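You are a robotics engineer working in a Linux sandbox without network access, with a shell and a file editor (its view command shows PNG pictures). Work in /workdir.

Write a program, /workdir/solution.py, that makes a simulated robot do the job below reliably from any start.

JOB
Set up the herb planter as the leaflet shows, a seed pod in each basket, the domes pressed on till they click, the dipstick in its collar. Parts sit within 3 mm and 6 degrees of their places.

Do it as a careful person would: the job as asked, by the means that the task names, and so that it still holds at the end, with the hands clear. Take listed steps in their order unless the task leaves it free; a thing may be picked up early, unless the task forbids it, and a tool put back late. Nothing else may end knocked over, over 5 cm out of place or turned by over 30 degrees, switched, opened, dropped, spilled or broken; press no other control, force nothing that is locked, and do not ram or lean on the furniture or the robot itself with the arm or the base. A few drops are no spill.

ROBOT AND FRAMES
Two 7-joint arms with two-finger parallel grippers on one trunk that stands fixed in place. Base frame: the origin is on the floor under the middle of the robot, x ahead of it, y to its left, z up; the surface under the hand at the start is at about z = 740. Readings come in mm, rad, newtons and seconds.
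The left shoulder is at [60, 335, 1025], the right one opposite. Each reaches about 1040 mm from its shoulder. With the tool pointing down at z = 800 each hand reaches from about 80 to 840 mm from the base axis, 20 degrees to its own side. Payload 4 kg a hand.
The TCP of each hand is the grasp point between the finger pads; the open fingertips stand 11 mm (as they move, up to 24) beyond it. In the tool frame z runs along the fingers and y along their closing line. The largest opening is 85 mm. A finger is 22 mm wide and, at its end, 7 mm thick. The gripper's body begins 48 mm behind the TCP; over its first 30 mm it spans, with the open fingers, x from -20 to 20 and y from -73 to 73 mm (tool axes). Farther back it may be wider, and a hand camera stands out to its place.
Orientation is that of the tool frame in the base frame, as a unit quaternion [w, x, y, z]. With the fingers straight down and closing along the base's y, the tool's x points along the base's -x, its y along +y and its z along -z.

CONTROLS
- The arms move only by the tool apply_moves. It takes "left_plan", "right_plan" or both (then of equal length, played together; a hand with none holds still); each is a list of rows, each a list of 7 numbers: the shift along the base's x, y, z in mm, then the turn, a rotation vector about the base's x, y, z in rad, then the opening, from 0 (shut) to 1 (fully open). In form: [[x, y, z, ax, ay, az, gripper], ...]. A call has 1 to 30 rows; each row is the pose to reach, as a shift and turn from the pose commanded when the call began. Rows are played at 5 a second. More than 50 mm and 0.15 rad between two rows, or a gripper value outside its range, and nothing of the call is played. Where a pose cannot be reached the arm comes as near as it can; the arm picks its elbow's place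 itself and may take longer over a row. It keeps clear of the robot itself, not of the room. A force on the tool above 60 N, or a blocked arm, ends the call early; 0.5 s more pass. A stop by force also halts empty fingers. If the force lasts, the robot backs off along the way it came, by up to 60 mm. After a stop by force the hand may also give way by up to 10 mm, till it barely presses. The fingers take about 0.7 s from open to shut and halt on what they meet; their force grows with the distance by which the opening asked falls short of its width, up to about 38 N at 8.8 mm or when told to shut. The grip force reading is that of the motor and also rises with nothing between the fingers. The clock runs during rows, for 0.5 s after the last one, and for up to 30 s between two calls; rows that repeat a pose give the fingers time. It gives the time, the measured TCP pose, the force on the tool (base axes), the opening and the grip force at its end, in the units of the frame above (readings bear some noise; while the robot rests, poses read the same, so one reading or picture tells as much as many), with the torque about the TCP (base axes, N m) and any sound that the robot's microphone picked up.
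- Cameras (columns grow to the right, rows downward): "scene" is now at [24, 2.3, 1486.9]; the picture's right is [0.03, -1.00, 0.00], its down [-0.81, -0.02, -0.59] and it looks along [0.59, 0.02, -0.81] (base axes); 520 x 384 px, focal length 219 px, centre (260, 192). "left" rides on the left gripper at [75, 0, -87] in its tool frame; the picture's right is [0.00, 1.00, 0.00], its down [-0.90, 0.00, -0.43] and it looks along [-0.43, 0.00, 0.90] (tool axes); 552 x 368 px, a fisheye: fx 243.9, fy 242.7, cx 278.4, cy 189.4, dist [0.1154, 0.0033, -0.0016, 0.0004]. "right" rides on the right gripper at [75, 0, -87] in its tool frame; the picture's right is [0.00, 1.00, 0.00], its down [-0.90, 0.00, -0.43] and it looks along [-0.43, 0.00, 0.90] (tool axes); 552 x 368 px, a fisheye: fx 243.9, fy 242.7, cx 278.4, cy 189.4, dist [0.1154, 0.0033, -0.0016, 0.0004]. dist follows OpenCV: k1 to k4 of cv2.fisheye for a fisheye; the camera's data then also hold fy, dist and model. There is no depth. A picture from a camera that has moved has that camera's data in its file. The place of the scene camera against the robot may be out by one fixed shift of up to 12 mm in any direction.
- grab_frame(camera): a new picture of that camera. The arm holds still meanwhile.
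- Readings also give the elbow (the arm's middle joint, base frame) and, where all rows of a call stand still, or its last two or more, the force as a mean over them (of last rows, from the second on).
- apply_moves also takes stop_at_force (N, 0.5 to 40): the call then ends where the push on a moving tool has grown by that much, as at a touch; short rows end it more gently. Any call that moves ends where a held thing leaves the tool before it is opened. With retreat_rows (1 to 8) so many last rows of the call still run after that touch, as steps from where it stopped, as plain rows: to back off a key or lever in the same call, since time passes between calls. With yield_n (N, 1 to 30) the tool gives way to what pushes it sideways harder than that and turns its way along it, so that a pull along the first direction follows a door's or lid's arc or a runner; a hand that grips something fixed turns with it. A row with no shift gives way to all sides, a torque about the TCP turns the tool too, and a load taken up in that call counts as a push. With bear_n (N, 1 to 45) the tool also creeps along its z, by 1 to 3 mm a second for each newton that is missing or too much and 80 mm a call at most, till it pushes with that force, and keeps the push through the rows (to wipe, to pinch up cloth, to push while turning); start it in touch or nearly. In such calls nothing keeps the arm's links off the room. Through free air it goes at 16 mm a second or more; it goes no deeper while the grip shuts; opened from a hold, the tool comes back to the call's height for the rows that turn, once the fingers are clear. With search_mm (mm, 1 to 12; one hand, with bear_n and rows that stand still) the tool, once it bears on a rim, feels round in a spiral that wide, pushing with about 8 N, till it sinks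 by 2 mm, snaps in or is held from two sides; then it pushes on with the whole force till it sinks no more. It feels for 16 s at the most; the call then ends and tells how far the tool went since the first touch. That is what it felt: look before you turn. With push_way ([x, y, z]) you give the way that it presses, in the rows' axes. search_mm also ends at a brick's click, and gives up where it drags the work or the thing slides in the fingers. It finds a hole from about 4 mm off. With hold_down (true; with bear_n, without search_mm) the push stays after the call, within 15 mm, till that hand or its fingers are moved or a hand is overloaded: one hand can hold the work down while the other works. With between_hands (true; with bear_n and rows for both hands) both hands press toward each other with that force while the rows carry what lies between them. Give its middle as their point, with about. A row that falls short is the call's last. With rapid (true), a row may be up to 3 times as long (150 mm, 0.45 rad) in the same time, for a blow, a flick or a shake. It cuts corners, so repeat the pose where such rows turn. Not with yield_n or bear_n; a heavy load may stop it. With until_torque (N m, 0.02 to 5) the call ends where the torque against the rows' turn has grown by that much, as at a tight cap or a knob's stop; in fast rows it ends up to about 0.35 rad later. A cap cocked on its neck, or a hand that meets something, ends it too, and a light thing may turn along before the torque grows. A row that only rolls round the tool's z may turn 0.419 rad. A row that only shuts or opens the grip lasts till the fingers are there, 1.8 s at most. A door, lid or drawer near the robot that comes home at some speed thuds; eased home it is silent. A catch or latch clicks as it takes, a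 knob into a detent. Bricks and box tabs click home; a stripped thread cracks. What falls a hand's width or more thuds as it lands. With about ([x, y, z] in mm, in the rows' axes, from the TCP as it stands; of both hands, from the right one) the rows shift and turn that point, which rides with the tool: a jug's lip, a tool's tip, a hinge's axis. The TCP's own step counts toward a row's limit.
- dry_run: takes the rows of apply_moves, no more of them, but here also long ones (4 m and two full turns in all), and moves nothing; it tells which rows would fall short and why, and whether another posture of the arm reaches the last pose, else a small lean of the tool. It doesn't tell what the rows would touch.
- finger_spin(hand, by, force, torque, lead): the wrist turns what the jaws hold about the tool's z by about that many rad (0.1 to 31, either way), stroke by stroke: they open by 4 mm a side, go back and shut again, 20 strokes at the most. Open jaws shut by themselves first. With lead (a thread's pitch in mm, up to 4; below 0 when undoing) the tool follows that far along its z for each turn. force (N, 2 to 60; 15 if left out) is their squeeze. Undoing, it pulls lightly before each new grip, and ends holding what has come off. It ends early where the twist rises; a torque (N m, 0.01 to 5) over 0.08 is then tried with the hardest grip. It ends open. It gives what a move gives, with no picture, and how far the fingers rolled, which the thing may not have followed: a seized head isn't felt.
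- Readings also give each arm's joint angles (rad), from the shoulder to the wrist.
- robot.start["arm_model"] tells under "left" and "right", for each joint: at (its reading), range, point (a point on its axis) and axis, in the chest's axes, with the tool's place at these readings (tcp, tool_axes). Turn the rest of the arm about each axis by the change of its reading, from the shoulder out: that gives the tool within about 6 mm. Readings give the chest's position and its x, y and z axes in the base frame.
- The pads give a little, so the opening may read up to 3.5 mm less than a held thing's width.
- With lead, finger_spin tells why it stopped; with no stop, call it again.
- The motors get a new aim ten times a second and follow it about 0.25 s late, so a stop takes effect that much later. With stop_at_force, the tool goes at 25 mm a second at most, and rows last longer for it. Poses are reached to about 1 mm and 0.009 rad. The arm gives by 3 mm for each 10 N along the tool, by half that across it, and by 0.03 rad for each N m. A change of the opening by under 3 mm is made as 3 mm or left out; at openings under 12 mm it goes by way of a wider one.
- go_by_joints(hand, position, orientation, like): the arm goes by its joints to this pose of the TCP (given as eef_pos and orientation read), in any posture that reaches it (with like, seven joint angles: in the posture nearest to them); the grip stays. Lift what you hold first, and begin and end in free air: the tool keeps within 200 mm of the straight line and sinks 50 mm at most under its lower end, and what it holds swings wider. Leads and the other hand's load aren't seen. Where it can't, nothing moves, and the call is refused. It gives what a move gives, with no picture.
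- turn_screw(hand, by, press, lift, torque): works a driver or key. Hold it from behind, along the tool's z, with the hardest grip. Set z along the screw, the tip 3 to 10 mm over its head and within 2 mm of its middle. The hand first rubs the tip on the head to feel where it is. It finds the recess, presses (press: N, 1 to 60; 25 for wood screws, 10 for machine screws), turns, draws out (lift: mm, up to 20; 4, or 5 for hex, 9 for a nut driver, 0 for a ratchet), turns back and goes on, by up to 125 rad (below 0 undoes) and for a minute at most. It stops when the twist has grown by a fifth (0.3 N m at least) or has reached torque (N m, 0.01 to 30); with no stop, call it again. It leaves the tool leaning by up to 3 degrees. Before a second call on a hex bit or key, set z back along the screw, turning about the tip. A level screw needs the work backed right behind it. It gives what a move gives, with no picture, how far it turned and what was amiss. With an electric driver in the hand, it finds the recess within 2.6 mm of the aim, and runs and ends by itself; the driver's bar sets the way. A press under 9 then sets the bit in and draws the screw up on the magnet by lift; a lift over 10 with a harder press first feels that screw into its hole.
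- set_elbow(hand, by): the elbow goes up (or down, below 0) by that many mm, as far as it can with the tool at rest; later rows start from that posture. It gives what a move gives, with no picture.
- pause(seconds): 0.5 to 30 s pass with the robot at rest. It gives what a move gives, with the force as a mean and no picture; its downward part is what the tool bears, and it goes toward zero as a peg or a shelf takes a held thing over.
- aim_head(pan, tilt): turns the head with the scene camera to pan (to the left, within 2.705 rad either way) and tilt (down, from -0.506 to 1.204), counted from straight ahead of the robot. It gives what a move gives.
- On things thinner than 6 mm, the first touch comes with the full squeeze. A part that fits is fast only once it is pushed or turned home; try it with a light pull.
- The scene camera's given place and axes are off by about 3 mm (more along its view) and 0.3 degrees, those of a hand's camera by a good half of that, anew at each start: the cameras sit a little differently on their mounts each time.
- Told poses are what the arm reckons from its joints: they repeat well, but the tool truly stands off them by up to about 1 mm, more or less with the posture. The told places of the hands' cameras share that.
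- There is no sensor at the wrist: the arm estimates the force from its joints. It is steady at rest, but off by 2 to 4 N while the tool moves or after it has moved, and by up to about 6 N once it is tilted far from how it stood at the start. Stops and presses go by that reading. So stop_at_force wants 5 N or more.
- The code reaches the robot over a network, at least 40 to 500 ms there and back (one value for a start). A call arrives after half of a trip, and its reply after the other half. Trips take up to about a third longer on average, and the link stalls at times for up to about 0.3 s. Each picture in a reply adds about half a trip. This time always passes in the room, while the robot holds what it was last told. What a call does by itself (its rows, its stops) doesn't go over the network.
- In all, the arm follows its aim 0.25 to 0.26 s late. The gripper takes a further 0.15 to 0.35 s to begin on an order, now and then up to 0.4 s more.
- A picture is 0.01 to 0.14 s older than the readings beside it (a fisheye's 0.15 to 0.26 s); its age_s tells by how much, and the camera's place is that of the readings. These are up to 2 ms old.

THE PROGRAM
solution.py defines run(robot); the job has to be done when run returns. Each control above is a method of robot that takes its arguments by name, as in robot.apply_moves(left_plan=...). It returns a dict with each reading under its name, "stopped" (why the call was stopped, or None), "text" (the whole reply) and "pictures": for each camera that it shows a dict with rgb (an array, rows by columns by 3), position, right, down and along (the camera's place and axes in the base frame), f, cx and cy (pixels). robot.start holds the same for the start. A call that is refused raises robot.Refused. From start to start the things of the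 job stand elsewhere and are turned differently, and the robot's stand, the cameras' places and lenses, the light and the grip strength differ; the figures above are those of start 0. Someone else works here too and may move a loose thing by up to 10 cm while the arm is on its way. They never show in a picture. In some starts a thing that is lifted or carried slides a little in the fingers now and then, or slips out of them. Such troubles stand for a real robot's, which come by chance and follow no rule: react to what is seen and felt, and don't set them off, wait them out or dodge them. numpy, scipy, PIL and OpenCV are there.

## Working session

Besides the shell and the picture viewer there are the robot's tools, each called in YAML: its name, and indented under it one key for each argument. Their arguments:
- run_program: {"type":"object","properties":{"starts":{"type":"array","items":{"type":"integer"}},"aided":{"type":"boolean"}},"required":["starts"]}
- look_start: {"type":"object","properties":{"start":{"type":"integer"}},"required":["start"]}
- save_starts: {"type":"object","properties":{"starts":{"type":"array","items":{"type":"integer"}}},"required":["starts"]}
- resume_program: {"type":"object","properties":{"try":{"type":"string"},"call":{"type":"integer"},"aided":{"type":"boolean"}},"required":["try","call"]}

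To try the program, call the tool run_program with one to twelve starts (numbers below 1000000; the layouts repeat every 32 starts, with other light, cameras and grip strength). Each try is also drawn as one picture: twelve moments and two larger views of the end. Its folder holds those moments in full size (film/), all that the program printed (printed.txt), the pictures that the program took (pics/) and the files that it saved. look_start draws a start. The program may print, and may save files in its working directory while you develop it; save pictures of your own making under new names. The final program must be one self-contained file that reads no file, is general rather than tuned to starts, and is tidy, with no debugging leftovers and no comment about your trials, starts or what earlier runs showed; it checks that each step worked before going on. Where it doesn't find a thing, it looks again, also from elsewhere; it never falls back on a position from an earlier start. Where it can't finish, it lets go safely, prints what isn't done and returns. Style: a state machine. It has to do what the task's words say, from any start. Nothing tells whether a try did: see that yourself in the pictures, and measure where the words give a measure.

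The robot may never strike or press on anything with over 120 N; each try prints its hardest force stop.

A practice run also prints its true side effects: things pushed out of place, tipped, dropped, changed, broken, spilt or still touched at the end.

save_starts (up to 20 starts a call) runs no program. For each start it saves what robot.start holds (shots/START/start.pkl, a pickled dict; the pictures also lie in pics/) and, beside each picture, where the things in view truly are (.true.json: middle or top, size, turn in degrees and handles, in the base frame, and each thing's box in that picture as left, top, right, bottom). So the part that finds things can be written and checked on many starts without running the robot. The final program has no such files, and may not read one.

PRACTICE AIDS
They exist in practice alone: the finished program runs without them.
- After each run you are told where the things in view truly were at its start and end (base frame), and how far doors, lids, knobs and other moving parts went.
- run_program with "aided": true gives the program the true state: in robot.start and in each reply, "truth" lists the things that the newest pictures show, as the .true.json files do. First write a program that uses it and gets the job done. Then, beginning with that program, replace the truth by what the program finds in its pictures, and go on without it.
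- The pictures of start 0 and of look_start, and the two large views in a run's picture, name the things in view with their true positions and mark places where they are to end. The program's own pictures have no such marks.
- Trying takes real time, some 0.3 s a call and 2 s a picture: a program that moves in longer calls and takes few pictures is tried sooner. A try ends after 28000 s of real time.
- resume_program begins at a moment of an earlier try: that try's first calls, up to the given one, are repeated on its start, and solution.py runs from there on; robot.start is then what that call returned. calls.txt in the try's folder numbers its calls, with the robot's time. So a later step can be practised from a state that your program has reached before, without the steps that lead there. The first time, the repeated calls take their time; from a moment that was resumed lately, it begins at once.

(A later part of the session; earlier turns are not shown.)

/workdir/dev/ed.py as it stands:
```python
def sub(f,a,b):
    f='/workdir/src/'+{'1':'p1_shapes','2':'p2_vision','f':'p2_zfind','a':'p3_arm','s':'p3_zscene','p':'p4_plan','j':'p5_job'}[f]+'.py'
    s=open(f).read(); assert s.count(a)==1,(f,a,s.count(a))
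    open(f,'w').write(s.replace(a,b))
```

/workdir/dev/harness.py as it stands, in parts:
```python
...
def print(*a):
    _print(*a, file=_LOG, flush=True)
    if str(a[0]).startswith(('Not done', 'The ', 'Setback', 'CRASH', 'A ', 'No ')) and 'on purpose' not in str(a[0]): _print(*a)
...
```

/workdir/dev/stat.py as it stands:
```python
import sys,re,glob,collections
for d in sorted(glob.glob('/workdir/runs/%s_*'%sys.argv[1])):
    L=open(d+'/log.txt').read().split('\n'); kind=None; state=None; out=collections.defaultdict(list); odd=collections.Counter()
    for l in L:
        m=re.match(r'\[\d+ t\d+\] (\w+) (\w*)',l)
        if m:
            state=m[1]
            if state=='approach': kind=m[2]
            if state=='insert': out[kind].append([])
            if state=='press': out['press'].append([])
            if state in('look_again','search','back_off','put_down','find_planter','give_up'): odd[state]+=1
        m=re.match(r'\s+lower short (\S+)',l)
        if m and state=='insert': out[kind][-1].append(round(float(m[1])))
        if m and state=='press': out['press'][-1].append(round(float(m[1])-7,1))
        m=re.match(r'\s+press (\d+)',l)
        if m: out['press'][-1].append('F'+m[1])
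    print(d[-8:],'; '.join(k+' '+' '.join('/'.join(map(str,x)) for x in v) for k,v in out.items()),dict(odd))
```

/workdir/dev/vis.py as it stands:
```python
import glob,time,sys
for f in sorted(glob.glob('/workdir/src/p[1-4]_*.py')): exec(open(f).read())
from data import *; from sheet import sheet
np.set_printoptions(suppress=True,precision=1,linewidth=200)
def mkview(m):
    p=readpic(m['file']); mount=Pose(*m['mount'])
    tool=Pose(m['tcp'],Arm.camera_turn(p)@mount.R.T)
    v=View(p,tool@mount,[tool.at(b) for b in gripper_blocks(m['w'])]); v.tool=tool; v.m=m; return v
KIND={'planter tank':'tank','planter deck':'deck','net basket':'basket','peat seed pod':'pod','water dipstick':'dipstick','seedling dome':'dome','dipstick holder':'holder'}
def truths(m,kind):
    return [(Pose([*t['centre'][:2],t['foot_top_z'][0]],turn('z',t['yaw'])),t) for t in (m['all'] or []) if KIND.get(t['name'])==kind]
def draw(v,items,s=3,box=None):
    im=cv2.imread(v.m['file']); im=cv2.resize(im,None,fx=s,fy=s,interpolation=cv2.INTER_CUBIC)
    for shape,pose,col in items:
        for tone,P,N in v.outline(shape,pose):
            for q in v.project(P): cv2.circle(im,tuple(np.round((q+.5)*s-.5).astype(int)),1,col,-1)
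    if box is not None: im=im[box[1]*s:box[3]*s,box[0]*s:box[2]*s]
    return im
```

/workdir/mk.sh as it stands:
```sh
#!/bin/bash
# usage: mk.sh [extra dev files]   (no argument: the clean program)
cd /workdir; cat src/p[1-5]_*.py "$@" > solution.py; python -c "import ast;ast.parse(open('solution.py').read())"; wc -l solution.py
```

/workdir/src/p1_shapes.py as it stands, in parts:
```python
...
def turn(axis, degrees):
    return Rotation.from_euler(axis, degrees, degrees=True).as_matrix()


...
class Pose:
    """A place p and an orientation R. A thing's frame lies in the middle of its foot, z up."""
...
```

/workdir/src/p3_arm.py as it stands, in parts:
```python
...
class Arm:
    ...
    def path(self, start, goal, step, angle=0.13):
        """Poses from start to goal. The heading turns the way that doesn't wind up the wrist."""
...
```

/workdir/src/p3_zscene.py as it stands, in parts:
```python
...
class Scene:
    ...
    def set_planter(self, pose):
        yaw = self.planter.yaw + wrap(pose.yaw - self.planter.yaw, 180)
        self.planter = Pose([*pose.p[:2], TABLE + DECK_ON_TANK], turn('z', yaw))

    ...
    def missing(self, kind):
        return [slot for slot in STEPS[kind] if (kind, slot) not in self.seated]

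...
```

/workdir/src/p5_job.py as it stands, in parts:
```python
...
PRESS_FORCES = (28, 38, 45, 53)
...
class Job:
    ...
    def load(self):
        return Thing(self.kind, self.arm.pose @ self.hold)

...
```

```bash
cd /workdir; for s in 65 68 70 71 77 78; do echo "== $s"; grep -E "^\[|DROP|Setback" runs/016_start$s/log.txt | awk '{ if ($1=="DROP") printf "DROP(%s) ", $2; else if ($1 ~ /^Setback/) printf "SB "; else if ($3=="approach") printf "\n  A:%s/L%s/s%s/%s ", $4, $(NF-9), $(NF-4), $(NF-2); else printf "%s ", substr($3,1,6) }' | grep -vE "/L0/s[0-9]+/[-0-9.]+ take carry insert releas choose (press choose )?$" ; done; python dev/stat.py 016
```

```text
== 65
prepar choose 
  A:basket/L0/s0/113.5 take DROP(basket) SB search choose 
  A:basket/L0/s0/113.5 take DROP(basket) SB search choose 
  A:basket/L77/s70/113.5 take look_a search choose 
  A:basket/L77/s70/113.5 take carry insert carry carry insert carry carry insert carry insert carry insert carry insert carry insert releas choose 
  A:basket/L77/s-30/-50.0 take carry insert releas choose 
  A:pod/L0/s10/50.0 take DROP(pod) SB search choose 
  A:dipstick/L0/s10/0.0 take DROP(dipstick) SB search choose 
  A:dome/L0/s30/-113.5 take DROP(dome) SB search choose 
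  A:dome/L0/s30/50.0 take DROP(dome) SB search choose 
  A:dome/L180/s-120/None take put_do search choose 
  A:dome/L90/s-30/-50.0 take carry insert releas choose press choose 
  A:dome/L180/s-120/None take put_do search choose 
  A:dome/L90/s-30/50.0 take carry insert releas choose press choose finish 
== 68
prepar choose 
  A:basket/L0/s0/113.5 take DROP(basket) SB search choose 
  A:basket/L0/s0/-113.5 take DROP(basket) SB search choose 
  A:basket/L77/s70/-113.5 take carry insert releas choose 
  A:basket/L77/s-80/None take put_do search choose 
  A:basket/L77/s-20/-50.0 take carry insert releas choose 
  A:pod/L0/s10/-113.5 take DROP(pod) SB search choose 
  A:dipstick/L0/s10/0.0 take DROP(dipstick) SB search choose 
  A:dipstick/L85/s-90/None take put_do search choose 
  A:dipstick/L85/s60/0.0 take carry insert releas choose 
  A:dome/L0/s30/-113.5 take DROP(dome) SB search choose 
  A:dome/L0/s30/113.5 take DROP(dome) SB search choose 
  A:dome/L90/s60/-50.0 take carry insert releas choose press choose 
  A:dome/L180/s-120/None take put_do search choose 
  A:dome/L90/s-30/50.0 take carry insert releas choose press choose finish 
== 70
prepar choose 
  A:deck/L0/s30/0.0 take DROP(deck) SB search choose 
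  A:basket/L0/s0/113.5 take DROP(basket) SB search choose 
  A:basket/L0/s0/-113.5 take DROP(basket) SB search choose 
  A:basket/L0/s10/50.0 take carry insert carry insert carry insert releas choose 
  A:basket/L77/s70/None look_a search choose 
  A:basket/L77/s70/None take put_do search choose 
  A:basket/L79/s60/-50.0 take carry insert carry put_do search choose 
  A:basket/L77/s60/-50.0 take carry insert releas choose 
  A:pod/L0/s10/50.0 take DROP(pod) SB search choose 
  A:pod/L87/s90/None take put_do search choose 
  A:pod/L87/s60/50.0 take carry insert releas choose 
  A:dipstick/L0/s10/0.0 take DROP(dipstick) SB search choose 
  A:dipstick/L85/s90/None take put_do search choose 
  A:dipstick/L85/s60/0.0 take carry insert releas choose 
  A:dome/L0/s30/113.5 take DROP(dome) SB search choose 
  A:dome/L0/s30/-50.0 take DROP(dome) SB search choose 
  A:dome/L180/s-120/None take put_do search choose 
  A:dome/L90/s-30/50.0 take carry insert releas choose press choose 
  A:dome/L180/s-120/None take put_do search choose 
  A:dome/L90/s-30/-50.0 take carry insert releas choose press choose finish 
== 71
prepar choose 
  A:deck/L0/s30/0.0 take DROP(deck) SB search choose 
  A:basket/L0/s0/113.5 take DROP(basket) SB search choose 
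  A:basket/L0/s0/-113.5 take DROP(basket) SB search choose 
  A:basket/L77/s-20/-113.5 take carry insert releas choose 
  A:basket/L78/s0/None take put_do search choose 
  A:basket/L77/s-20/-50.0 take carry insert releas choose 
  A:pod/L0/s10/113.5 take DROP(pod) SB search choose 
  A:dipstick/L0/s10/0.0 take DROP(dipstick) SB search choose 
  A:dipstick/L85/s80/None take put_do search choose 
  A:dipstick/L85/s50/0.0 take carry SB search choose 
  A:dipstick/L85/s50/0.0 take carry SB search choose 
  A:dipstick/L85/s50/0.0 take carry insert releas choose 
  A:dome/L0/s30/113.5 take DROP(dome) SB search choose 
  A:dome/L0/s30/-113.5 take DROP(dome) SB search choose 
  A:dome/L90/s-30/-50.0 take carry insert releas choose press choose 
  A:dome/L180/s-120/None take put_do SB search choose 
  A:dome/L180/s150/None take put_do search choose 
  A:dome/L180/s150/None take put_do search choose 
  A:dome/L180/s150/None take put_do search choose 
  A:dome/L90/s-30/50.0 take carry insert releas choose press choose finish 
== 77
prepar choose 
  A:basket/L0/s0/-113.5 take DROP(basket) SB search choose 
  A:basket/L0/s0/50.0 take DROP(basket) SB search choose 
  A:basket/L0/s10/-113.5 take look_a choose 
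  A:basket/L77/s50/-50.0 take carry insert releas choose 
  A:basket/L77/s60/50.0 take carry insert releas choose 
  A:pod/L0/s10/113.5 take DROP(pod) SB search choose 
  A:pod/L87/s0/None take put_do search choose 
  A:pod/L83/s50/50.0 take carry insert releas choose 
  A:dipstick/L0/s10/0.0 take DROP(dipstick) SB search choose 
  A:dipstick/L85/s-70/None take put_do search choose 
  A:dipstick/L85/s60/0.0 take carry insert releas choose 
  A:dome/L0/s30/-113.5 take DROP(dome) SB search choose 
  A:dome/L0/s30/-113.5 take DROP(dome) SB search choose 
  A:dome/L180/s-120/None take put_do search choose 
  A:dome/L90/s-30/-113.5 take carry insert releas search choose press choose 
  A:dome/L180/s150/None take put_do search choose 
  A:dome/L90/s-30/-50.0 take carry insert releas search choose press choose finish 
== 78
prepar choose 
  A:deck/L0/s30/0.0 take carry SB search choose 
  A:basket/L0/s0/-113.5 take DROP(basket) SB search choose 
  A:basket/L0/s0/113.5 take DROP(basket) SB search choose 
  A:basket/L77/s-30/50.0 take search choose 
  A:basket/L77/s50/50.0 take look_a search choose 
  A:basket/L77/s50/50.0 take carry insert releas choose 
  A:basket/L77/s-90/None take look_a search choose 
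  A:basket/L77/s-80/None take put_do search choose 
  A:basket/L77/s60/-50.0 take carry insert carry put_do search choose 
  A:pod/L0/s10/-50.0 take DROP(pod) SB search choose 
  A:dipstick/L0/s10/0.0 take DROP(dipstick) SB search choose 
  A:dipstick/L85/s-100/None take put_do SB search choose 
  A:dipstick/L85/s90/None take put_do search choose 
  A:dipstick/L85/s60/0.0 take carry insert releas choose 
  A:dome/L0/s30/113.5 take DROP(dome) SB search choose 
  A:dome/L0/s30/-50.0 take DROP(dome) SB search choose 
  A:dome/L90/s60/-50.0 take look_a search choose 
  A:dome/L90/s60/-50.0 take carry insert releas choose press choose 
  A:dome/L180/s-120/None take put_do search choose 
  A:dome/L90/s-30/50.0 take carry insert releas choose press choose finish 
_start65 deck 0; basket 0 0       0 0; pod 0 -1 0 0; dipstick -1; dome 0 1 2 8/1; press 0.5/F28/F38 0.4/F28 0.6/F28 0.2/F28/F38 {'search': 9, 'look_again': 1, 'put_down': 2}
_start68 deck 1; basket 0 0 0 -1; pod 0 0 0 2; dipstick 4; dome 0 0 6/5/5/5/5/6/8/6 0; press 1.3/F28/F38 0.2/F28/F38 0.8/F28/F38 0.2/F28 {'search': 9, 'put_down': 3}
_start70 deck 1; basket 0 0   -1  0; pod 0 0 0 0; dipstick 1; dome -1 0 0 7/6/6/9/1; press 0.3/F28/F38 0.6/F28 0.5/F28 0.8/F28/F38 {'search': 14, 'look_again': 1, 'put_down': 6}
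_start71 deck 1; basket -1 0 0 0; pod 0 0 0 -1; dipstick 1; dome 0 1 7/11/6/12/2 0; press 0.7/F28 0.4/F28 0.3/F28 0.3/F28 {'search': 15, 'put_down': 6}
_start77 deck 0; basket -1 -1 0 0; pod -1 1 1 -1; dipstick 1; dome 0 0 0 7/11/1; press 0.0/F28 0.1/F28 0.3/F28 0.4/F28 {'search': 12, 'look_again': 1, 'put_down': 4}
_start78 deck 2; basket 0 -1 0  -1; pod -1 0 -1 0; dipstick 2; dome 0 0 9/6/6/6/5/9/10/11 5/11/7/0; press 0.6/F28 0.0/F28 0.2/F28 0.3/F28/F38 {'search': 16, 'look_again': 3, 'put_down': 5}
```

```bash
cd /workdir && grep -h "joints" runs/016*/log.txt | sed 's/[][]/ /g' | awk '{ok=0; if ($7>150||$7<-150||$9>150||$9<-150||$8>108||$8<-108||$5>150||$5<-150) print}' | head -30; grep -h "reaches False" runs/016*/log.txt | wc -l;  grep -h "reaches True" runs/016*/log.txt | wc -l; grep -h "^   !" runs/016*/log.txt | cut -d' ' -f6- | sed 's/[0-9.]\+/N/g' | cut -c1-110 | sort | uniq -c | sort -rn | head
```

```text
     joints left   -39.   39.  -17.  129. -103.   48.  152.  roll -30 tilt 61
     joints left    -8.   65.  -59.   72. -151.  -52.   55.  roll 118 tilt 30
     joints left    -8.   61.  -61.   70. -152.  -57.   54.  roll 118 tilt 30
     joints left    13.   64.  -66.   47. -125.  -91.  170.  roll -13 tilt 1
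     joints left    -5.   64.  -61.   61. -152.  -60.   53.  roll 120 tilt 30
     joints left    11.   61.  -61.   51. -126.  -79.  156.  roll 1 tilt 10
     joints left    15.   67.  -74.   44. -117.  -95.  168.  roll -12 tilt 1
     joints left   -44.  104. -140.  118.  -99. -115.  175.  roll -64 tilt 25
     joints left   -62.  117. -124.  127.  -74.  -72.  153.  roll -30 tilt 61
     joints left  -67.  49. -46. 126. -98.  26. 152.  roll -32 tilt 61
     joints left    11.   78. -105.   52.  -91. -109.  175.  roll -28 tilt 1
40
765
     38 apply_moves  stopped in row N (left hand): the force on the tool changed by as much
     24 apply_moves snap 
     17 apply_moves thud 
     16 apply_moves  stopped in row N (right hand): the force on the tool changed by as muc
     12 dry_run   left hand would fall shortrow N, N (row N: joint N at its end (N is at the shoulder); short by N mm 
      6 dry_run   left hand would fall shortrow N, N, N, N (row N: the arm would meet the other arm; short by N mm and
      6 dry_run   left hand would fall shortrow N, N, N (row N: joint N at its end (N is at the shoulder); short by N 
      5 apply_moves  stopped in row N (right hand): the force on the tool changed by as mu
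      3 dry_run   left hand would fall shortrow N, N, N, N, N (row N: the arm would meet the other arm; short by N mm 
      3 apply_moves  stopped in row N (right hand): the held thing left the tool; the comma
```

```bash
cd /workdir && cat > /tmp/e.py <<'E'
import sys; sys.path.insert(0,'dev')
from ed import sub
sub('j',"""            except (Trouble, self.robot.Refused) as trouble:
""","""            except (Trouble, self.robot.Refused, *BAD_MEASUREMENTS) as trouble:
""")
sub('j',"""PATIENCE = 70  # states that may pass without progress
""","""PATIENCE = 70  # states that may pass without progress
BAD_MEASUREMENTS = (ValueError, IndexError, cv2.error)  # raised by a fit that has too little to go on
""")
E
python /tmp/e.py
cat > dev/odd.py <<'E'


def dev_hook(job):
    """Practice only: wrong beliefs about the planter, a dome set down off its seat, the hardest press."""
    global PRESS_FORCES
    rng = np.random.default_rng(int(abs(job.robot.start['left_eef_pos'][0] * 10 + job.robot.start['right_eef_pos'][1] * 1000)))
    carry, insert, press, done = job.carry, job.insert, job.press, set()
    def moved():
        key = job.kind, len(job.scene.missing(job.kind))
        if key in (('deck', 1), ('basket', 2), ('pod', 3), ('dome', 1)) and key not in done:
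            done.add(key); a = rng.uniform(0, 6.28); d = rng.uniform(15, 100); P = job.scene.planter
            job.scene.set_planter(Pose(P.p + [d * np.cos(a), d * np.sin(a), 0], turn('z', P.yaw + rng.uniform(-10, 10))))
            print('     WRONG planter by %.0f' % d, job.scene.planter.p, P.p)
        return carry()
    def askew():
        global NUDGES
        key = 'askew', job.kind, len(job.scene.missing(job.kind))
        if job.kind == 'dome' and key[2] in (3, 2) and key not in done:
            done.add(key); a = rng.uniform(0, 6.28); d = rng.uniform(3.5, 9); old = NUDGES
            NUDGES = np.array([[d * np.cos(a), d * np.sin(a)]]); print('     ASKEW by %.1f' % d)
            try:
                out = insert(); return job.release if out == job.put_down else out
            finally: NUDGES = old
        return insert()
    def hard():
        global PRESS_FORCES
        old = PRESS_FORCES
        if len(job.scene.pressed) == 0: PRESS_FORCES = (8, 53)
        try: return press()
        finally: PRESS_FORCES = old
    job.carry, job.insert, job.press = moved, askew, hard
E
./mk.sh dev/harness.py dev/odd.py
```

```text
1790 solution.py
```

run_program:
  starts: [43,44,46,79,96,97]
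  aided: true

```text
start 43: the program ran to its end; ended at 1389 s after 1154 calls; force stops 0; side effects: none; picture: runs/017_start43/film.png
truly, at the start (base frame, mm): planter tank middle [456.0, -123.0, 775.0], turned 45.0 degrees; planter deck middle [693.0, -38.0, 758.0], turned -87.0 degrees; net basket middle [684.0, 318.0, 767.0], turned 27.0 degrees; peat seed pod middle [701.0, 205.0, 772.0], turned 3.0 degrees; net basket middle [420.0, 77.0, 767.0], turned 173.0 degrees; peat seed pod middle [607.0, 158.0, 772.0], turned 44.0 degrees; net basket middle [578.0, -316.0, 767.0], turned -158.0 degrees; peat seed pod middle [843.0, -480.0, 772.0], turned 167.0 degrees; net basket middle [699.0, -486.0, 767.0], turned -79.0 degrees; peat seed pod middle [759.0, -265.0, 772.0], turned 105.0 degrees; water dipstick middle [621.0, -405.0, 790.0], turned -71.0 degrees; seedling dome middle [438.0, 203.0, 758.0], turned -120.0 degrees; seedling dome middle [878.0, 191.0, 758.0], turned -116.0 degrees; seedling dome middle [444.0, -444.0, 758.0], turned -36.0 degrees; seedling dome middle [872.0, -402.0, 758.0], turned 105.0 degrees; dipstick holder middle [621.0, -405.0, 765.0], turned -71.0 degrees
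truly, at the end (base frame, mm): planter tank middle [459.0, -122.0, 775.0], turned 44.0 degrees; planter deck middle [459.0, -123.0, 819.0], turned -136.0 degrees; net basket middle [378.0, -203.0, 800.0], turned -34.0 degrees; peat seed pod middle [720.0, -95.0, 772.0], turned 89.0 degrees; net basket middle [541.0, -43.0, 800.0], turned 169.0 degrees; peat seed pod middle [540.0, -43.0, 809.0], turned 15.0 degrees; net basket middle [423.0, -159.0, 800.0], turned -126.0 degrees; peat seed pod middle [509.0, -315.0, 753.0], turned 146.0 degrees; net basket middle [494.0, -89.0, 800.0], turned -47.0 degrees; peat seed pod middle [623.0, -204.0, 753.0], turned 172.0 degrees; water dipstick middle [621.0, -405.0, 790.0], turned -71.0 degrees; seedling dome middle [438.0, 203.0, 758.0], turned -120.0 degrees; seedling dome middle [878.0, 191.0, 758.0], turned -116.0 degrees; seedling dome middle [444.0, -444.0, 758.0], turned -36.0 degrees; seedling dome middle [872.0, -402.0, 758.0], turned 105.0 degrees; dipstick holder middle [621.0, -405.0, 765.0], turned -71.0 degrees
Not done: 3 x pod not seated, 1 x dipstick not seated, 4 x dome not seated

start 44: the program ran to its end; ended at 1392 s after 1008 calls; force stops 0; side effects: none; picture: runs/017_start44/film.png
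truly, at the start (base frame, mm): planter tank middle [639.0, 48.0, 775.0], turned -93.0 degrees; planter deck middle [771.0, 63.0, 758.0], turned -89.0 degrees; net basket middle [551.0, 375.0, 767.0], turned 48.0 degrees; peat seed pod middle [780.0, 352.0, 772.0], turned 56.0 degrees; net basket middle [636.0, 411.0, 767.0], turned -13.0 degrees; peat seed pod middle [703.0, 252.0, 772.0], turned -148.0 degrees; net basket middle [826.0, -372.0, 767.0], turned 174.0 degrees; peat seed pod middle [492.0, -38.0, 772.0], turned 176.0 degrees; net basket middle [643.0, -193.0, 767.0], turned 103.0 degrees; peat seed pod middle [744.0, -179.0, 772.0], turned -106.0 degrees; water dipstick middle [683.0, -373.0, 790.0], turned -80.0 degrees; seedling dome middle [512.0, 32.0, 758.0], turned -17.0 degrees; seedling dome middle [529.0, 160.0, 758.0], turned -4.0 degrees; seedling dome middle [786.0, -248.0, 758.0], turned 42.0 degrees; seedling dome middle [567.0, -343.0, 758.0], turned 170.0 degrees; dipstick holder middle [683.0, -373.0, 765.0], turned -80.0 degrees
truly, at the end (base frame, mm): planter tank middle [640.0, 48.0, 775.0], turned -93.0 degrees; planter deck middle [640.0, 48.0, 819.0], turned -93.0 degrees; net basket middle [647.0, 161.0, 800.0], turned 20.0 degrees; peat seed pod middle [780.0, 352.0, 772.0], turned 56.0 degrees; net basket middle [644.0, 98.0, 800.0], turned -61.0 degrees; peat seed pod middle [560.0, 351.0, 772.0], turned 116.0 degrees; net basket middle [637.0, -3.0, 800.0], turned -123.0 degrees; peat seed pod middle [634.0, -64.0, 809.0], turned 157.0 degrees; net basket middle [634.0, -65.0, 800.0], turned 120.0 degrees; peat seed pod middle [744.0, -179.0, 772.0], turned -106.0 degrees; water dipstick middle [683.0, -373.0,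 790.0], turned -80.0 degrees; seedling dome middle [512.0, 32.0, 758.0], turned -17.0 degrees; seedling dome middle [529.0, 160.0, 758.0], turned -4.0 degrees; seedling dome middle [786.0, -248.0, 758.0], turned 42.0 degrees; seedling dome middle [567.0, -343.0, 758.0], turned 170.0 degrees; dipstick holder middle [683.0, -373.0, 765.0], turned -80.0 degrees
Not done: 3 x pod not seated, 1 x dipstick not seated, 4 x dome not seated

start 46: the program ran to its end; ended at 107 s after 72 calls; force stops 0; side effects: none; picture: runs/017_start46/film.png
truly, at the start (base frame, mm): planter tank middle [593.0, 48.0, 775.0], turned -89.0 degrees; planter deck middle [729.0, 42.0, 758.0], turned -85.0 degrees; net basket middle [392.0, 363.0, 767.0], turned -66.0 degrees; peat seed pod middle [570.0, 246.0, 772.0], turned -111.0 degrees; net basket middle [420.0, 257.0, 767.0], turned 163.0 degrees; peat seed pod middle [498.0, 142.0, 772.0], turned 5.0 degrees; net basket middle [665.0, -254.0, 767.0], turned 96.0 degrees; peat seed pod middle [492.0, 71.0, 772.0], turned -79.0 degrees; net basket middle [870.0, -196.0, 767.0], turned -70.0 degrees; peat seed pod middle [518.0, -279.0, 772.0], turned -145.0 degrees; water dipstick middle [715.0, -373.0, 790.0], turned -93.0 degrees; seedling dome middle [692.0, 273.0, 758.0], turned -66.0 degrees; seedling dome middle [586.0, 315.0, 758.0], turned -178.0 degrees; seedling dome middle [585.0, -385.0, 758.0], turned 174.0 degrees; seedling dome middle [484.0, -180.0, 758.0], turned -176.0 degrees
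truly, at the end (base frame, mm): planter tank middle [593.0, 48.0, 775.0], turned -89.0 degrees; planter deck middle [730.0, 43.0, 758.0], turned -85.0 degrees; net basket middle [392.0, 363.0, 767.0], turned -66.0 degrees; peat seed pod middle [570.0, 246.0, 772.0], turned -111.0 degrees; net basket middle [420.0, 257.0, 767.0], turned 163.0 degrees; peat seed pod middle [498.0, 142.0, 772.0], turned 5.0 degrees; net basket middle [665.0, -254.0, 767.0], turned 96.0 degrees; peat seed pod middle [492.0, 71.0, 772.0], turned -79.0 degrees; net basket middle [870.0, -196.0, 767.0], turned -70.0 degrees; peat seed pod middle [518.0, -279.0, 772.0], turned -145.0 degrees; water dipstick middle [715.0, -373.0, 790.0], turned -93.0 degrees; seedling dome middle [692.0, 273.0, 758.0], turned -66.0 degrees; seedling dome middle [586.0, 315.0, 758.0], turned -178.0 degrees; seedling dome middle [585.0, -385.0, 758.0], turned 174.0 degrees; seedling dome middle [484.0, -180.0, 758.0], turned -176.0 degrees; dipstick holder middle [715.0, -373.0, 765.0], turned -93.0 degrees
The planter is not to be seen.
Not done: 1 x deck not seated, 4 x basket not seated, 4 x pod not seated, 1 x dipstick not seated, 4 x dome not seated

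start 79: the program ran to its end; ended at 114 s after 70 calls; force stops 0; side effects: none; picture: runs/017_start79/film.png
truly, at the start (base frame, mm): planter tank middle [629.0, 22.0, 775.0], turned 87.0 degrees; planter deck middle [788.0, 76.0, 758.0], turned -77.0 degrees; net basket middle [686.0, 353.0, 767.0], turned 69.0 degrees; peat seed pod middle [531.0, -26.0, 772.0], turned 7.0 degrees; net basket middle [493.0, 153.0, 767.0], turned -96.0 degrees; peat seed pod middle [475.0, 352.0, 772.0], turned 108.0 degrees; net basket middle [494.0, -95.0, 767.0], turned -162.0 degrees; peat seed pod middle [627.0, -416.0, 772.0], turned -103.0 degrees; net basket middle [440.0, -173.0, 767.0], turned 84.0 degrees; peat seed pod middle [750.0, -248.0, 772.0], turned -93.0 degrees; water dipstick middle [735.0, -361.0, 790.0], turned -92.0 degrees; seedling dome middle [769.0, 316.0, 758.0], turned -59.0 degrees; seedling dome middle [661.0, 496.0, 758.0], turned 112.0 degrees; seedling dome middle [580.0, -208.0, 758.0], turned -160.0 degrees; seedling dome middle [860.0, -278.0, 758.0], turned 41.0 degrees; dipstick holder middle [735.0, -361.0, 765.0], turned -92.0 degrees
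truly, at the end (base frame, mm): planter tank middle [629.0, 22.0, 775.0], turned 87.0 degrees; planter deck middle [788.0, 76.0, 758.0], turned -77.0 degrees; net basket middle [686.0, 353.0, 767.0], turned 69.0 degrees; peat seed pod middle [531.0, -26.0, 772.0], turned 7.0 degrees; net basket middle [493.0, 153.0, 767.0], turned -96.0 degrees; peat seed pod middle [475.0, 352.0, 772.0], turned 108.0 degrees; net basket middle [494.0, -95.0, 767.0], turned -162.0 degrees; peat seed pod middle [627.0, -416.0, 772.0], turned -103.0 degrees; net basket middle [440.0, -173.0, 767.0], turned 84.0 degrees; peat seed pod middle [750.0, -248.0, 772.0], turned -93.0 degrees; water dipstick middle [735.0, -361.0, 790.0], turned -92.0 degrees; seedling dome middle [769.0, 316.0, 758.0], turned -59.0 degrees; seedling dome middle [661.0, 496.0, 758.0], turned 112.0 degrees; seedling dome middle [580.0, -208.0, 758.0], turned -160.0 degrees; seedling dome middle [860.0, -278.0, 758.0], turned 41.0 degrees; dipstick holder middle [735.0, -361.0, 765.0], turned -92.0 degrees
The planter is not to be seen.
Not done: 1 x deck not seated, 4 x basket not seated, 4 x pod not seated, 1 x dipstick not seated, 4 x dome not seated

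start 96: the program ran to its end; ended at 781 s after 685 calls; force stops 0; side effects: none; picture: runs/017_start96/film.png
truly, at the start (base frame, mm): planter tank middle [477.0, 11.0, 775.0], turned -16.0 degrees; planter deck middle [702.0, 62.0, 758.0], turned -89.0 degrees; net basket middle [481.0, 337.0, 767.0], turned -178.0 degrees; peat seed pod middle [514.0, 213.0, 772.0], turned -106.0 degrees; net basket middle [545.0, 147.0, 767.0], turned 8.0 degrees; peat seed pod middle [781.0, 442.0, 772.0], turned -66.0 degrees; net basket middle [538.0, -252.0, 767.0], turned 34.0 degrees; peat seed pod middle [796.0, -59.0, 772.0], turned 113.0 degrees; net basket middle [843.0, -232.0, 767.0], turned 56.0 degrees; peat seed pod middle [709.0, -399.0, 772.0], turned -139.0 degrees; water dipstick middle [562.0, -343.0, 790.0], turned -68.0 degrees; seedling dome middle [737.0, 269.0, 758.0], turned 55.0 degrees; seedling dome middle [788.0, 358.0, 758.0], turned -148.0 degrees; seedling dome middle [458.0, -178.0, 758.0], turned -110.0 degrees; seedling dome middle [628.0, -228.0, 758.0], turned -139.0 degrees; dipstick holder middle [562.0, -343.0, 765.0], turned -68.0 degrees
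truly, at the end (base frame, mm): planter tank middle [478.0, 11.0, 775.0], turned -16.0 degrees; planter deck middle [479.0, 12.0, 819.0], turned 164.0 degrees; net basket middle [370.0, 44.0, 800.0], turned 142.0 degrees; peat seed pod middle [527.0, 0.0, 809.0], turned -126.0 degrees; net basket middle [589.0, -20.0, 800.0], turned -8.0 degrees; peat seed pod middle [371.0, 45.0, 809.0], turned -138.0 degrees; net basket middle [526.0, -1.0, 800.0], turned -75.0 degrees; peat seed pod middle [432.0, 26.0, 809.0], turned 139.0 degrees; net basket middle [430.0, 25.0, 800.0], turned 165.0 degrees; peat seed pod middle [589.0, -21.0, 809.0], turned -111.0 degrees; water dipstick middle [479.0, 11.0, 807.0], turned -27.0 degrees; seedling dome middle [526.0, -1.0, 837.0], turned 102.0 degrees; seedling dome middle [430.0, 25.0, 837.0], turned -132.0 degrees; seedling dome middle [370.0, 44.0, 837.0], turned -85.0 degrees; seedling dome middle [589.0, -20.0, 837.0], turned -110.0 degrees; dipstick holder middle [562.0, -343.0, 765.0], turned -68.0 degrees
The planter is set up.

start 97: the program ran to its end; ended at 844 s after 813 calls; force stops 0; side effects: none; picture: runs/017_start97/film.png
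truly, at the start (base frame, mm): planter tank middle [604.0, -57.0, 775.0], turned -93.0 degrees; planter deck middle [747.0, -64.0, 758.0], turned -91.0 degrees; net basket middle [480.0, 104.0, 767.0], turned 95.0 degrees; peat seed pod middle [880.0, 268.0, 772.0], turned -153.0 degrees; net basket middle [495.0, 219.0, 767.0], turned 43.0 degrees; peat seed pod middle [515.0, -81.0, 772.0], turned -169.0 degrees; net basket middle [637.0, -553.0, 767.0], turned -82.0 degrees; peat seed pod middle [550.0, -441.0, 772.0], turned 175.0 degrees; net basket middle [430.0, -88.0, 767.0], turned 128.0 degrees; peat seed pod middle [596.0, -389.0, 772.0], turned 145.0 degrees; water dipstick middle [714.0, -430.0, 790.0], turned -99.0 degrees; seedling dome middle [643.0, 160.0, 758.0], turned -118.0 degrees; seedling dome middle [724.0, 168.0, 758.0], turned -94.0 degrees; seedling dome middle [811.0, -365.0, 758.0], turned 171.0 degrees; seedling dome middle [416.0, -460.0, 758.0], turned 144.0 degrees; dipstick holder middle [714.0, -430.0, 765.0], turned -99.0 degrees
truly, at the end (base frame, mm): planter tank middle [614.0, -61.0, 775.0], turned -89.0 degrees; planter deck middle [612.0, -3.0, 825.0], turned -89.0 degrees; net basket middle [480.0, 104.0, 767.0], turned 95.0 degrees; peat seed pod middle [880.0, 268.0, 772.0], turned -153.0 degrees; net basket middle [495.0, 219.0, 767.0], turned 43.0 degrees; peat seed pod middle [515.0, -81.0, 772.0], turned -169.0 degrees; net basket middle [637.0, -553.0, 767.0], turned -82.0 degrees; peat seed pod middle [550.0, -441.0, 772.0], turned 175.0 degrees; net basket middle [430.0, -88.0, 767.0], turned 128.0 degrees; peat seed pod middle [596.0, -389.0, 772.0], turned 145.0 degrees; water dipstick middle [714.0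, -430.0, 790.0], turned -99.0 degrees; seedling dome middle [724.0, 168.0, 758.0], turned -94.0 degrees; seedling dome middle [811.0, -365.0, 758.0], turned 171.0 degrees; seedling dome middle [416.0, -460.0, 758.0], turned 144.0 degrees; dipstick holder middle [714.0, -430.0, 765.0], turned -99.0 degrees
Not done: 1 x deck not seated, 4 x basket not seated, 4 x pod not seated, 1 x dipstick not seated, 4 x dome not seated
```

```bash
cd /workdir; for s in 46 79 97; do echo "== $s"; grep -A28 -m1 "WRONG" runs/017_start$s/log.txt | cut -c1-190; done
```

```text
== 46
     WRONG planter by 69 [525.4  37.4 801. ] [593.3  48.3 801. ]
[41 t65] carry 
     reaches True
     see_load grip pt [-0.4 -0.1 17.5] foot [416.   24.4 843. ] lean 0.2 yaw 97.26 ([416.0, 24.0, 862.0], 844.0, 0, -83.0)
     see_planter None ([593.0, 48.0, 775.0], 740.0, 0, -89.0)
     see_planter None ([593.0, 48.0, 775.0], 740.0, 0, -89.0)
     see_load grip pt [-0.4 -0.1 17.6] foot [366.9  19.4 844.3] lean 0.4 yaw 96.81 ([367.0, 19.0, 863.0], 844.0, 0, -83.0)
     see_planter None ([593.0, 48.0, 775.0], 740.0, 0, -89.0)
     see_planter None ([593.0, 48.0, 775.0], 740.0, 0, -89.0)
[50 t74] find_planter 
     reaches True
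     see_load grip pt [-0.4  0.1 17.6] foot [456.7  63.  961.5] lean 4.8 yaw 23.98 ([458.0, 62.0, 981.0], 959.0, 5, -156.0)
     reaches True
     see_load grip pt [-0.5  0.1 17.6] foot [394.  161.4 961.2] lean 4.9 yaw 30.55 ([395.0, 161.0, 980.0], 958.0, 5, -149.0)
     reaches True
     see_load grip pt [-0.4  0.  17.6] foot [403.  -35.2 961.7] lean 4.9 yaw 11.28 ([404.0, -37.0, 981.0], 958.0, 5, -169.0)
The planter is not to be seen.
[62 t87] give_up 
[62 t87] put_down 
     joints left [  3.  21. -45. 101.   0.  43.  36.] roll -32 tilt 25
     see_load grip pt [-0.4  0.  17.6] foot [403.  -35.2 961.6] lean 4.9 yaw 11.28 ([404.0, -37.0, 981.0], 958.0, 5, -169.0)
     reaches True
     lower short -0.1 drift [0.2 0.5] z 784.3 F [0.3, 0.8, -1.9]
     grip 37 -> 37.1
[70 t102] finish 
Not done: 1 x deck not seated, 4 x basket not seated, 4 x pod not seated, 1 x dipstick not seated, 4 x dome not seated
== 79
     WRONG planter by 72 [569.5 -16.4 801. ] [630.3  22.7 801. ]
[40 t71] carry 
     reaches True
     see_load grip pt [-1.1 -0.2 17.4] foot [459.9  -3.7 843.3] lean 0.1 yaw 83.01 ([459.0, -4.0, 862.0], 844.0, 0, -97.0)
     see_planter None ([629.0, 22.0, 775.0], 740.0, 0, 87.0)
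     see_planter None ([629.0, 22.0, 775.0], 740.0, 0, 87.0)
     see_load grip pt [-1.  -0.2 17.5] foot [410.6   1.1 844. ] lean 0.1 yaw 83.53 ([410.0, 1.0, 863.0], 844.0, 0, -97.0)
     see_planter None ([629.0, 22.0, 775.0], 740.0, 0, 87.0)
     see_planter None ([629.0, 22.0, 775.0], 740.0, 0, 87.0)
[49 t81] find_planter 
     reaches True
     see_load grip pt [-0.9 -0.1 17.4] foot [499.8  10.5 964.3] lean 5.2 yaw 21.56 ([500.0, 9.0, 983.0], 960.0, 5, -159.0)
     reaches True
     see_load grip pt [-1.   0.  17.3] foot [438.2 108.7 965.1] lean 4.7 yaw 26.92 ([439.0, 108.0, 984.0], 961.0, 5, -153.0)
     reaches True
     see_load grip pt [-1.  -0.1 17.4] foot [444.8 -88.3 964.3] lean 5.1 yaw 10.55 ([445.0, -90.0, 983.0], 961.0, 5, -170.0)
The planter is not to be seen.
[61 t95] give_up 
[61 t95] put_down 
     joints left [  5.  34. -56.  87.  21.  50.  19.] roll -32 tilt 25
     see_load grip pt [-1.  -0.1 17.4] foot [444.8 -88.3 964.4] lean 5.1 yaw 10.55 ([445.0, -90.0, 983.0], 961.0, 5, -170.0)
     reaches True
     lower short 0.9 drift [0.1 0.5] z 785.5 F [-1.1, -0.6, -2.5]
     grip 37 -> 37.2
[69 t111] finish 
Not done: 1 x deck not seated, 4 x basket not seated, 4 x pod not seated, 1 x dipstick not seated, 4 x dome not seated
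== 97
     WRONG planter by 40 [610.3 -17.  801. ] [604.9 -56.5 801. ]
[40 t68] carry 
     reaches True
     see_load grip pt [-0.7  0.1 16.5] foot [501.   -6.9 843.6] lean 0.1 yaw 85.30 ([501.0, -7.0, 862.0], 844.0, 0, -95.0)
     see_planter (array([606.6, -13.6, 801.2]), 86.93) ([604.0, -57.0, 775.0], 740.0, 0, -93.0)
[46 t74] insert 
     see_load grip pt [-0.6  0.1 16.4] foot [606.9 -13.6 817. ] lean 0.2 yaw 86.91 ([606.0, -14.0, 835.0], 817.0, 0, -93.0)
   ! 51 apply_moves  stopped in row 3 (left hand): the force on the tool changed by as much
     lower short 6.4 drift [ 0.5 -0.5] z 850.5 F [1.0, 0.4, 3.1]
     see_load grip pt [-0.5  0.  16.2] foot [606.7 -12.7 815.8] lean 1.3 yaw 86.92 ([606.0, -13.0, 834.0], 813.0, 1, -93.0)
     trim left [0.7 0.1 0.1] [-0.2  0.1  0. ]
   ! 56 apply_moves  stopped in row 2 (left hand): the force on the tool changed by as much
     lower short 7.1 drift [ 0.1 -0.4] z 850.9 F [-0.4, 0.5, 1.5]
     see_load grip pt [-0.5  0.1 16.1] foot [607.9 -13.2 815.8] lean 0.6 yaw 87.01 ([607.0, -14.0, 834.0], 815.0, 1, -93.0)
   ! 60 apply_moves  stopped in row 3 (left hand): the force on the tool changed by as much
     lower short 7.2 drift [1.  0.1] z 850.8 F [0.4, 0.5, 0.8]
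     see_load grip pt [-0.5  0.1 16. ] foot [605.8 -13.9 815.8] lean 0.4 yaw 87.05 ([605.0, -14.0, 834.0], 815.0, 0, -93.0)
     trim left [-0.4  0.7 -0.2] [-0.3  0.1  0.1]
   ! 65 apply_moves  stopped in row 2 (left hand): the force on the tool changed by as much
     lower short 8.8 drift [0.9 0.3] z 852.4 F [-1.2, 2.3, 1.9]
     see_load grip pt [-0.5  0.1 16. ] foot [606.9 -12.1 815.5] lean 0.3 yaw 87.29 ([606.0, -12.0, 834.0], 815.0, 0, -93.0)
     trim left [ 0.3 -0.   0.8] [-0.1 -0.2 -0.2]
   ! 70 apply_moves  stopped in row 2 (left hand): the force on the tool changed by as much
     lower short 8.2 drift [0. 0.] z 851.7 F [0.8, 1.0, 1.2]
     see_load grip pt [-0.5  0.  16. ] foot [606.4 -14.2 815.4] lean 0.3 yaw 86.90 ([606.0, -14.0, 834.0], 815.0, 0, -93.0)
     trim left [0.2 0.3 0.2] [-0.4  0.3 -0.1]
   ! 75 apply_moves  stopped in row 2 (left hand): the force on the tool changed by as much
     lower short 9.0 drift [ 0.3 -0.2] z 852.5 F [0.7, -1.1, 2.3]
     see_load grip pt [-0.5  0.  16. ] foot [609.2 -14.3 816.1] lean 0.3 yaw 86.95 ([609.0, -15.0, 835.0], 816.0, 0, -93.0)
```

```bash
cd /workdir && for s in 43 44; do echo "== $s"; grep -E -A22 "WRONG" runs/017_start$s/log.txt | grep -vE "reaches|joints|trim" | cut -c1-190 | tail -38; done; echo == 96;  grep -E "WRONG|ASKEW|press|find_pl|lower|^\[.*(search|put_down)" runs/017_start96/log.txt | tail -42 | cut -c1-150
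```

```text
== 43
     WRONG planter by 26 [ 480.2 -132.   801. ] [ 456.3 -121.1  801. ]
[219 t277] carry 
     see_load grip pt [-1.5  0.4 15.2] foot [ 476.2 -136.6  856.1] lean 0.8  ([476.0, -137.0, 885.0], 857.0, 1, -40.0)
     see_planter None ([456.0, -122.0, 775.0], 740.0, 0, 45.0)
     see_planter (array([ 456.1, -121.4,  800.3]), 45.05) ([456.0, -122.0, 775.0], 740.0, 0, 45.0)
[224 t284] insert 
     see_load grip pt [-1.1  0.1 15. ] foot [491.  -87.1 823.8] lean 2.2  ([491.0, -85.0, 853.0], 824.0, 1, -40.0)
     lower short 0.1 drift [0.1 0.1] z 840.7 F [0.4, 0.4, -0.4]
[229 t291] release 
     grip 58 -> 58.8
     see_planter (array([ 456.4, -121. ,  800.7]), 45.1) ([456.0, -122.0, 775.0], 740.0, 0, 45.0)
     see_seated basket 50.0 True ([492.0, -85.0, 800.0], 773.0, 0, -41.0)
[233 t295] choose 
[235 t299] approach basket at [684.1 318.1 776. ] lean 0 left head -30/-90 slant 0 slot -113.5 cost 14.0
     note_parts pod[700 204 774]@0.83 bas[685 317 776]@0.83
     track basket [684.7 317.3 776. ] 0.0
[238 t303] take 
     track basket [684.8 317.2 776. ] 0.1
--
     WRONG planter by 41 [ 493.6 -105.5  801. ] [ 456.2 -122.2  801. ]
[301 t385] carry 
     see_load grip pt [-0.6  0.  13.6] foot [521.8 -11.7 857.7] lean 2.3  ([522.0, -13.0, 890.0], 858.0, 0, -37.0)
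     see_planter (array([481. , -96.8, 800.5]), 45.09) ([456.0, -122.0, 775.0], 740.0, 0, 45.0)
[306 t390] insert 
     see_load grip pt [-0.6  0.2 13.8] foot [516.5 -62.8 833.9] lean 1.0  ([516.0, -63.0, 866.0], 833.0, 3, -37.0)
   ! 312 apply_moves  stopped in row 4 (left hand): the force on the tool changed by as much
     lower short 28.7 drift [ 0.9 -0.7] z 884.3 F [0.3, 2.9, 1.6]
     see_load grip pt [-0.3  0.4 13.8] foot [516.6 -60.7 833.8] lean 2.1  ([517.0, -62.0, 866.0], 834.0, 1, -37.0)
   ! 316 apply_moves  stopped in row 4 (left hand): the force on the tool changed by as much
     lower short 28.6 drift [0.3 0. ] z 884.1 F [0.9, 1.0, 1.9]
     see_load grip pt [ 0.1  0.2 13.6] foot [516.4 -63.8 834.5] lean 0.9  ([517.0, -64.0, 867.0], 834.0, 2, -37.0)
   ! 320 apply_moves  stopped in row 4 (left hand): the force on the tool changed by as much
     lower short 29.0 drift [-0.7  0.3] z 884.1 F [1.2, 1.3, 2.6]
     see_load grip pt [ 0.3  0.5 13.8] foot [516.4 -58.5 833.8] lean 2.5  ([517.0, -60.0, 866.0], 834.0, 1, -37.0)
   ! 325 apply_moves  stopped in row 4 (left hand): the force on the tool changed by as much
     lower short 28.5 drift [ 0.8 -0.6] z 883.6 F [-0.4, 1.4, 1.8]
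     see_load grip pt [ 1.   0.2 13.7] foot [517.2 -60.7 834.1] lean 2.6  ([517.0, -62.0, 866.0], 834.0, 1, -37.0)
[328 t415] carry 
== 44
     see_planter None ([639.0, 48.0, 775.0], 740.0, 0, -93.0)
     see_planter None ([639.0, 48.0, 775.0], 740.0, 0, -93.0)
     see_load grip pt [-0.8 -0.3 15.8] foot [526.6 239.8 856.8] lean 0.4  ([527.0, 240.0, 886.0], 859.0, 1, -52.0)
     see_planter None ([639.0, 48.0, 775.0], 740.0, 0, -93.0)
     see_planter None ([639.0, 48.0, 775.0], 740.0, 0, -93.0)
[131 t216] find_planter 
     see_load grip pt [-0.6 -0.2 15.8] foot [510.8 104.7 951.1] lean 24.9  ([504.0, 115.0, 978.0], 941.0, 25, -52.0)
[135 t221] carry 
     see_load grip pt [-1.  -0.1 15.8] foot [616.7 146.4 857.6] lean 0.8  ([617.0, 147.0, 887.0], 859.0, 1, -58.0)
     see_planter (array([639.7,  47.7, 799.8]), 87.01) ([639.0, 48.0, 775.0], 740.0, 0, -93.0)
[139 t226] insert 
     see_load grip pt [-1.2  0.  16.5] foot [641.5  98.  822.5] lean 0.4  ([643.0, 98.0, 853.0], 825.0, 1, -58.0)
     lower short -0.1 drift [0.3 0.1] z 842.0 F [-0.7, 2.0, 1.2]
[144 t235] release 
     grip 58 -> 58.3
     see_planter (array([639.6,  47.1, 799.9]), 86.92) ([639.0, 48.0, 775.0], 740.0, 0, -93.0)
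--
     WRONG planter by 44 [678.7  72.5 801. ] [641.5  48.5 801. ]
[214 t343] carry 
     see_load grip pt [ 0.4 -0.2 14.1] foot [652.  219.8 857.4] lean 1.7  ([653.0, 219.0, 890.0], 858.0, 0, -154.0)
     see_planter None ([639.0, 48.0, 775.0], 740.0, 0, -93.0)
     see_planter (array([641.5,  70.8, 800.4]), 87.04) ([639.0, 48.0, 775.0], 740.0, 0, -93.0)
[219 t348] insert 
     see_load grip pt [ 0.4 -0.4 14.1] foot [647.4 183.1 834. ] lean 1.3  ([648.0, 184.0, 866.0], 833.0, 2, -154.0)
   ! 224 apply_moves  stopped in row 3 (left hand): the force on the tool changed by as much
     lower short 38.7 drift [ 0.4 -0.1] z 894.4 F [-1.7, 2.3, 1.5]
     see_load grip pt [ 0.5 -0.3 14.3] foot [646.3 185.  833.8] lean 2.0  ([648.0, 184.0, 866.0], 834.0, 1, -155.0)
   ! 229 apply_moves  stopped in row 3 (left hand): the force on the tool changed by as much
     lower short 38.7 drift [ 0.6 -0.2] z 894.4 F [-2.3, 1.5, 0.4]
     see_load grip pt [ 0.8 -0.5 14.2] foot [647.3 183.3 833.8] lean 1.4  ([648.0, 183.0, 866.0], 834.0, 0, -155.0)
   ! 233 apply_moves  stopped in row 3 (left hand): the force on the tool changed by as much
     lower short 38.8 drift [0.1 0. ] z 894.3 F [-2.2, 1.3, 1.7]
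     see_load grip pt [ 0.8 -0.4 14.1] foot [646.1 185.1 834.1] lean 0.3  ([646.0, 185.0, 866.0], 834.0, 1, -155.0)
   ! 237 apply_moves  stopped in row 3 (left hand): the force on the tool changed by as much
     lower short 38.5 drift [ 0.4 -0.1] z 893.9 F [-1.0, 1.3, 1.6]
     see_load grip pt [ 1.  -0.5 14.1] foot [647.2 185.  834.1] lean 1.3  ([648.0, 185.0, 867.0], 834.0, 0, -155.0)
   ! 241 apply_moves  stopped in row 3 (left hand): the force on the tool changed by as much
     lower short 38.7 drift [-0.5 -0.1] z 893.9 F [-1.3, 1.0, 1.4]
== 96
[355 t411] find_planter 
     lower short 0.2 drift [0.6 0.4] z 854.0 F [0.1, 0.3, -1.6]
     lower short -1.1 drift [-0.7 -0.2] z 804.4 F [-1.0, 2.1, 0.6]
     lower short 1.9 drift [-0.1 -0.5] z 853.8 F [1.5, 0.7, 3.1]
     lower short -0.0 drift [-0.4  0.3] z 804.5 F [-1.7, 0.5, -1.7]
     lower short -0.3 drift [-0.4  0.1] z 857.8 F [0.3, 0.4, -1.3]
     lower short 0.2 drift [0.5 1. ] z 844.6 F [-0.2, 2.1, -0.3]
     lower short -0.2 drift [ 0.5 -0.1] z 865.4 F [1.0, 0.9, 0.0]
     lower short 0.4 drift [-0.4 -0.1] z 770.0 F [-0.3, 0.3, -1.3]
     lower short 0.9 drift [0.5 0.6] z 850.8 F [-0.1, -0.5, -0.3]
[487 t558] press 
     lower short 7.2 drift [-0.3  0.9] z 880.0 F [-1.7, 0.0, -0.4]
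     press 8 [588.1 -18.1 879.6] [-1.8, -0.7, 9.7]
     lower short 3.4 drift [ 0.4 -0.3] z 880.0 F [-0.4, 0.3, 0.2]
     press 53 [588.8 -17.7 878.3] [-4.5, -1.8, 20.7]
     lower short -0.0 drift [-0.1  0. ] z 769.6 F [1.6, 3.1, 0.0]
     ASKEW by 5.5
     lower short 20.6 drift [-0.1 -0.8] z 869.4 F [2.2, 0.0, 1.6]
[534 t612] press 
     lower short 12.8 drift [ 0.3 -0.2] z 885.6 F [-0.2, -0.6, 1.6]
     press 28 [369.4  42.  885.1] [-5.4, 2.7, 28.2]
     lower short -0.5 drift [0.2 0. ] z 769.1 F [1.5, -0.2, -0.1]
     lower short -0.1 drift [-0.7 -0.6] z 849.4 F [-0.4, 0.0, 2.0]
[569 t649] press 
     lower short 6.9 drift [0.1 0.2] z 879.7 F [1.1, -0.2, 1.0]
     press 28 [527.4  -2.5 878.6] [-5.3, 4.3, 28.7]
     lower short -0.4 drift [-0.5  0. ] z 769.2 F [-0.1, 1.2, 1.4]
     ASKEW by 4.8
     lower short 6.6 drift [1.  0.1] z 857.2 F [0.8, -0.2, -0.5]
[605 t689] press 
     lower short 7.2 drift [0.8 0. ] z 880.0 F [-0.9, 0.8, 2.1]
     press 28 [431.2  23.9 878.3] [-4.8, 4.6, 27.9]
     lower short -0.3 drift [-0.5  0.3] z 853.6 F [-1.9, 2.5, 2.0]
[625 t713] put_down 
     lower short 5.7 drift [ 0.3 -0.5] z 776.2 F [-0.1, 0.0, 1.0]
[633 t728] search 
     lower short -0.8 drift [-0.1  0. ] z 768.8 F [1.7, 2.3, 1.0]
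     WRONG planter by 21 [492.   28.7 801. ] [478.7  11.9 801. ]
     lower short -0.5 drift [0.1 0.4] z 849.5 F [-2.5, 2.0, -0.7]
[676 t768] press 
     lower short 7.2 drift [0.6 0.4] z 880.0 F [1.4, 0.1, 1.7]
     press 28 [370.9  44.3 878.4] [-2.4, 3.5, 26.6]
```

```bash
cd /workdir && cat dev/v2.py | head -60; python - <<'E'
import pickle
m=pickle.load(open('runs/017_start46/meta.pkl','rb'))
for i,x in enumerate(m): print(i,x['n'],x['tag'],x['hand'])
E
ls runs/017_start46/pics | tail -8
```

```text
from vis import *
def tile(v,P,kind,size=160,label=''):
    c=v.project(P.at([0,0,MIDDLE[kind]])).astype(int)
    x0=int(np.clip(c[0]-size//2,0,552-size)); y0=int(np.clip(c[1]-size//2,0,368-size))
    im=draw(v,[(SHAPES[kind],P,(0,255,0))],2,(x0,y0,x0+size,y0+size))
    im=cv2.resize(im,(320,320)); cv2.putText(im,label,(3,14),0,.5,(0,255,255),1); return im
def save(ims,cols=4,out='/tmp/a.png'):
    while len(ims)%cols: ims.append(ims[0]*0)
    cv2.imwrite(out,np.vstack([np.hstack(ims[i:i+cols]) for i in range(0,len(ims),cols)]))
if __name__=='__main__':
  ims=[]
  for run,lo,hi,xy in (('35',975,980,(547,259.5)),('35',816,830,(816,-183)),('41',712,718,(433,-174.5))):
    for m in load('/workdir/runs/011_start'+run):
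        if lo<m['n']<hi:
            v=mkview(m); P=resting('dome',xy,180,0)
            f=fit(SHAPES['dome'],P,[v],freedom(6,0,6),pivot=P.at([0,0,19]))
            print(m['n'],m['tag'],f.support,f.points,likeness('dome',f.pose,[v]))
            ims.append(tile(v,P,'dome',200,'%s %d %s'%(run,m['n'],m['tag'])))
  save(ims)
0 5 prepare left
1 8 prepare left
2 11 prepare left
3 14 prepare left
4 18 prepare right
5 21 prepare right
6 24 prepare right
7 27 prepare right
8 33 approach left
9 36 take left
10 40 take left
11 47 carry left
12 50 carry left
13 54 find_planter left
14 58 find_planter left
15 62 find_planter left
16 64 put_down left
067_left.json
067_left.png
071_left.json
071_left.png
076_left.json
076_left.png
079_left.json
079_left.png
```

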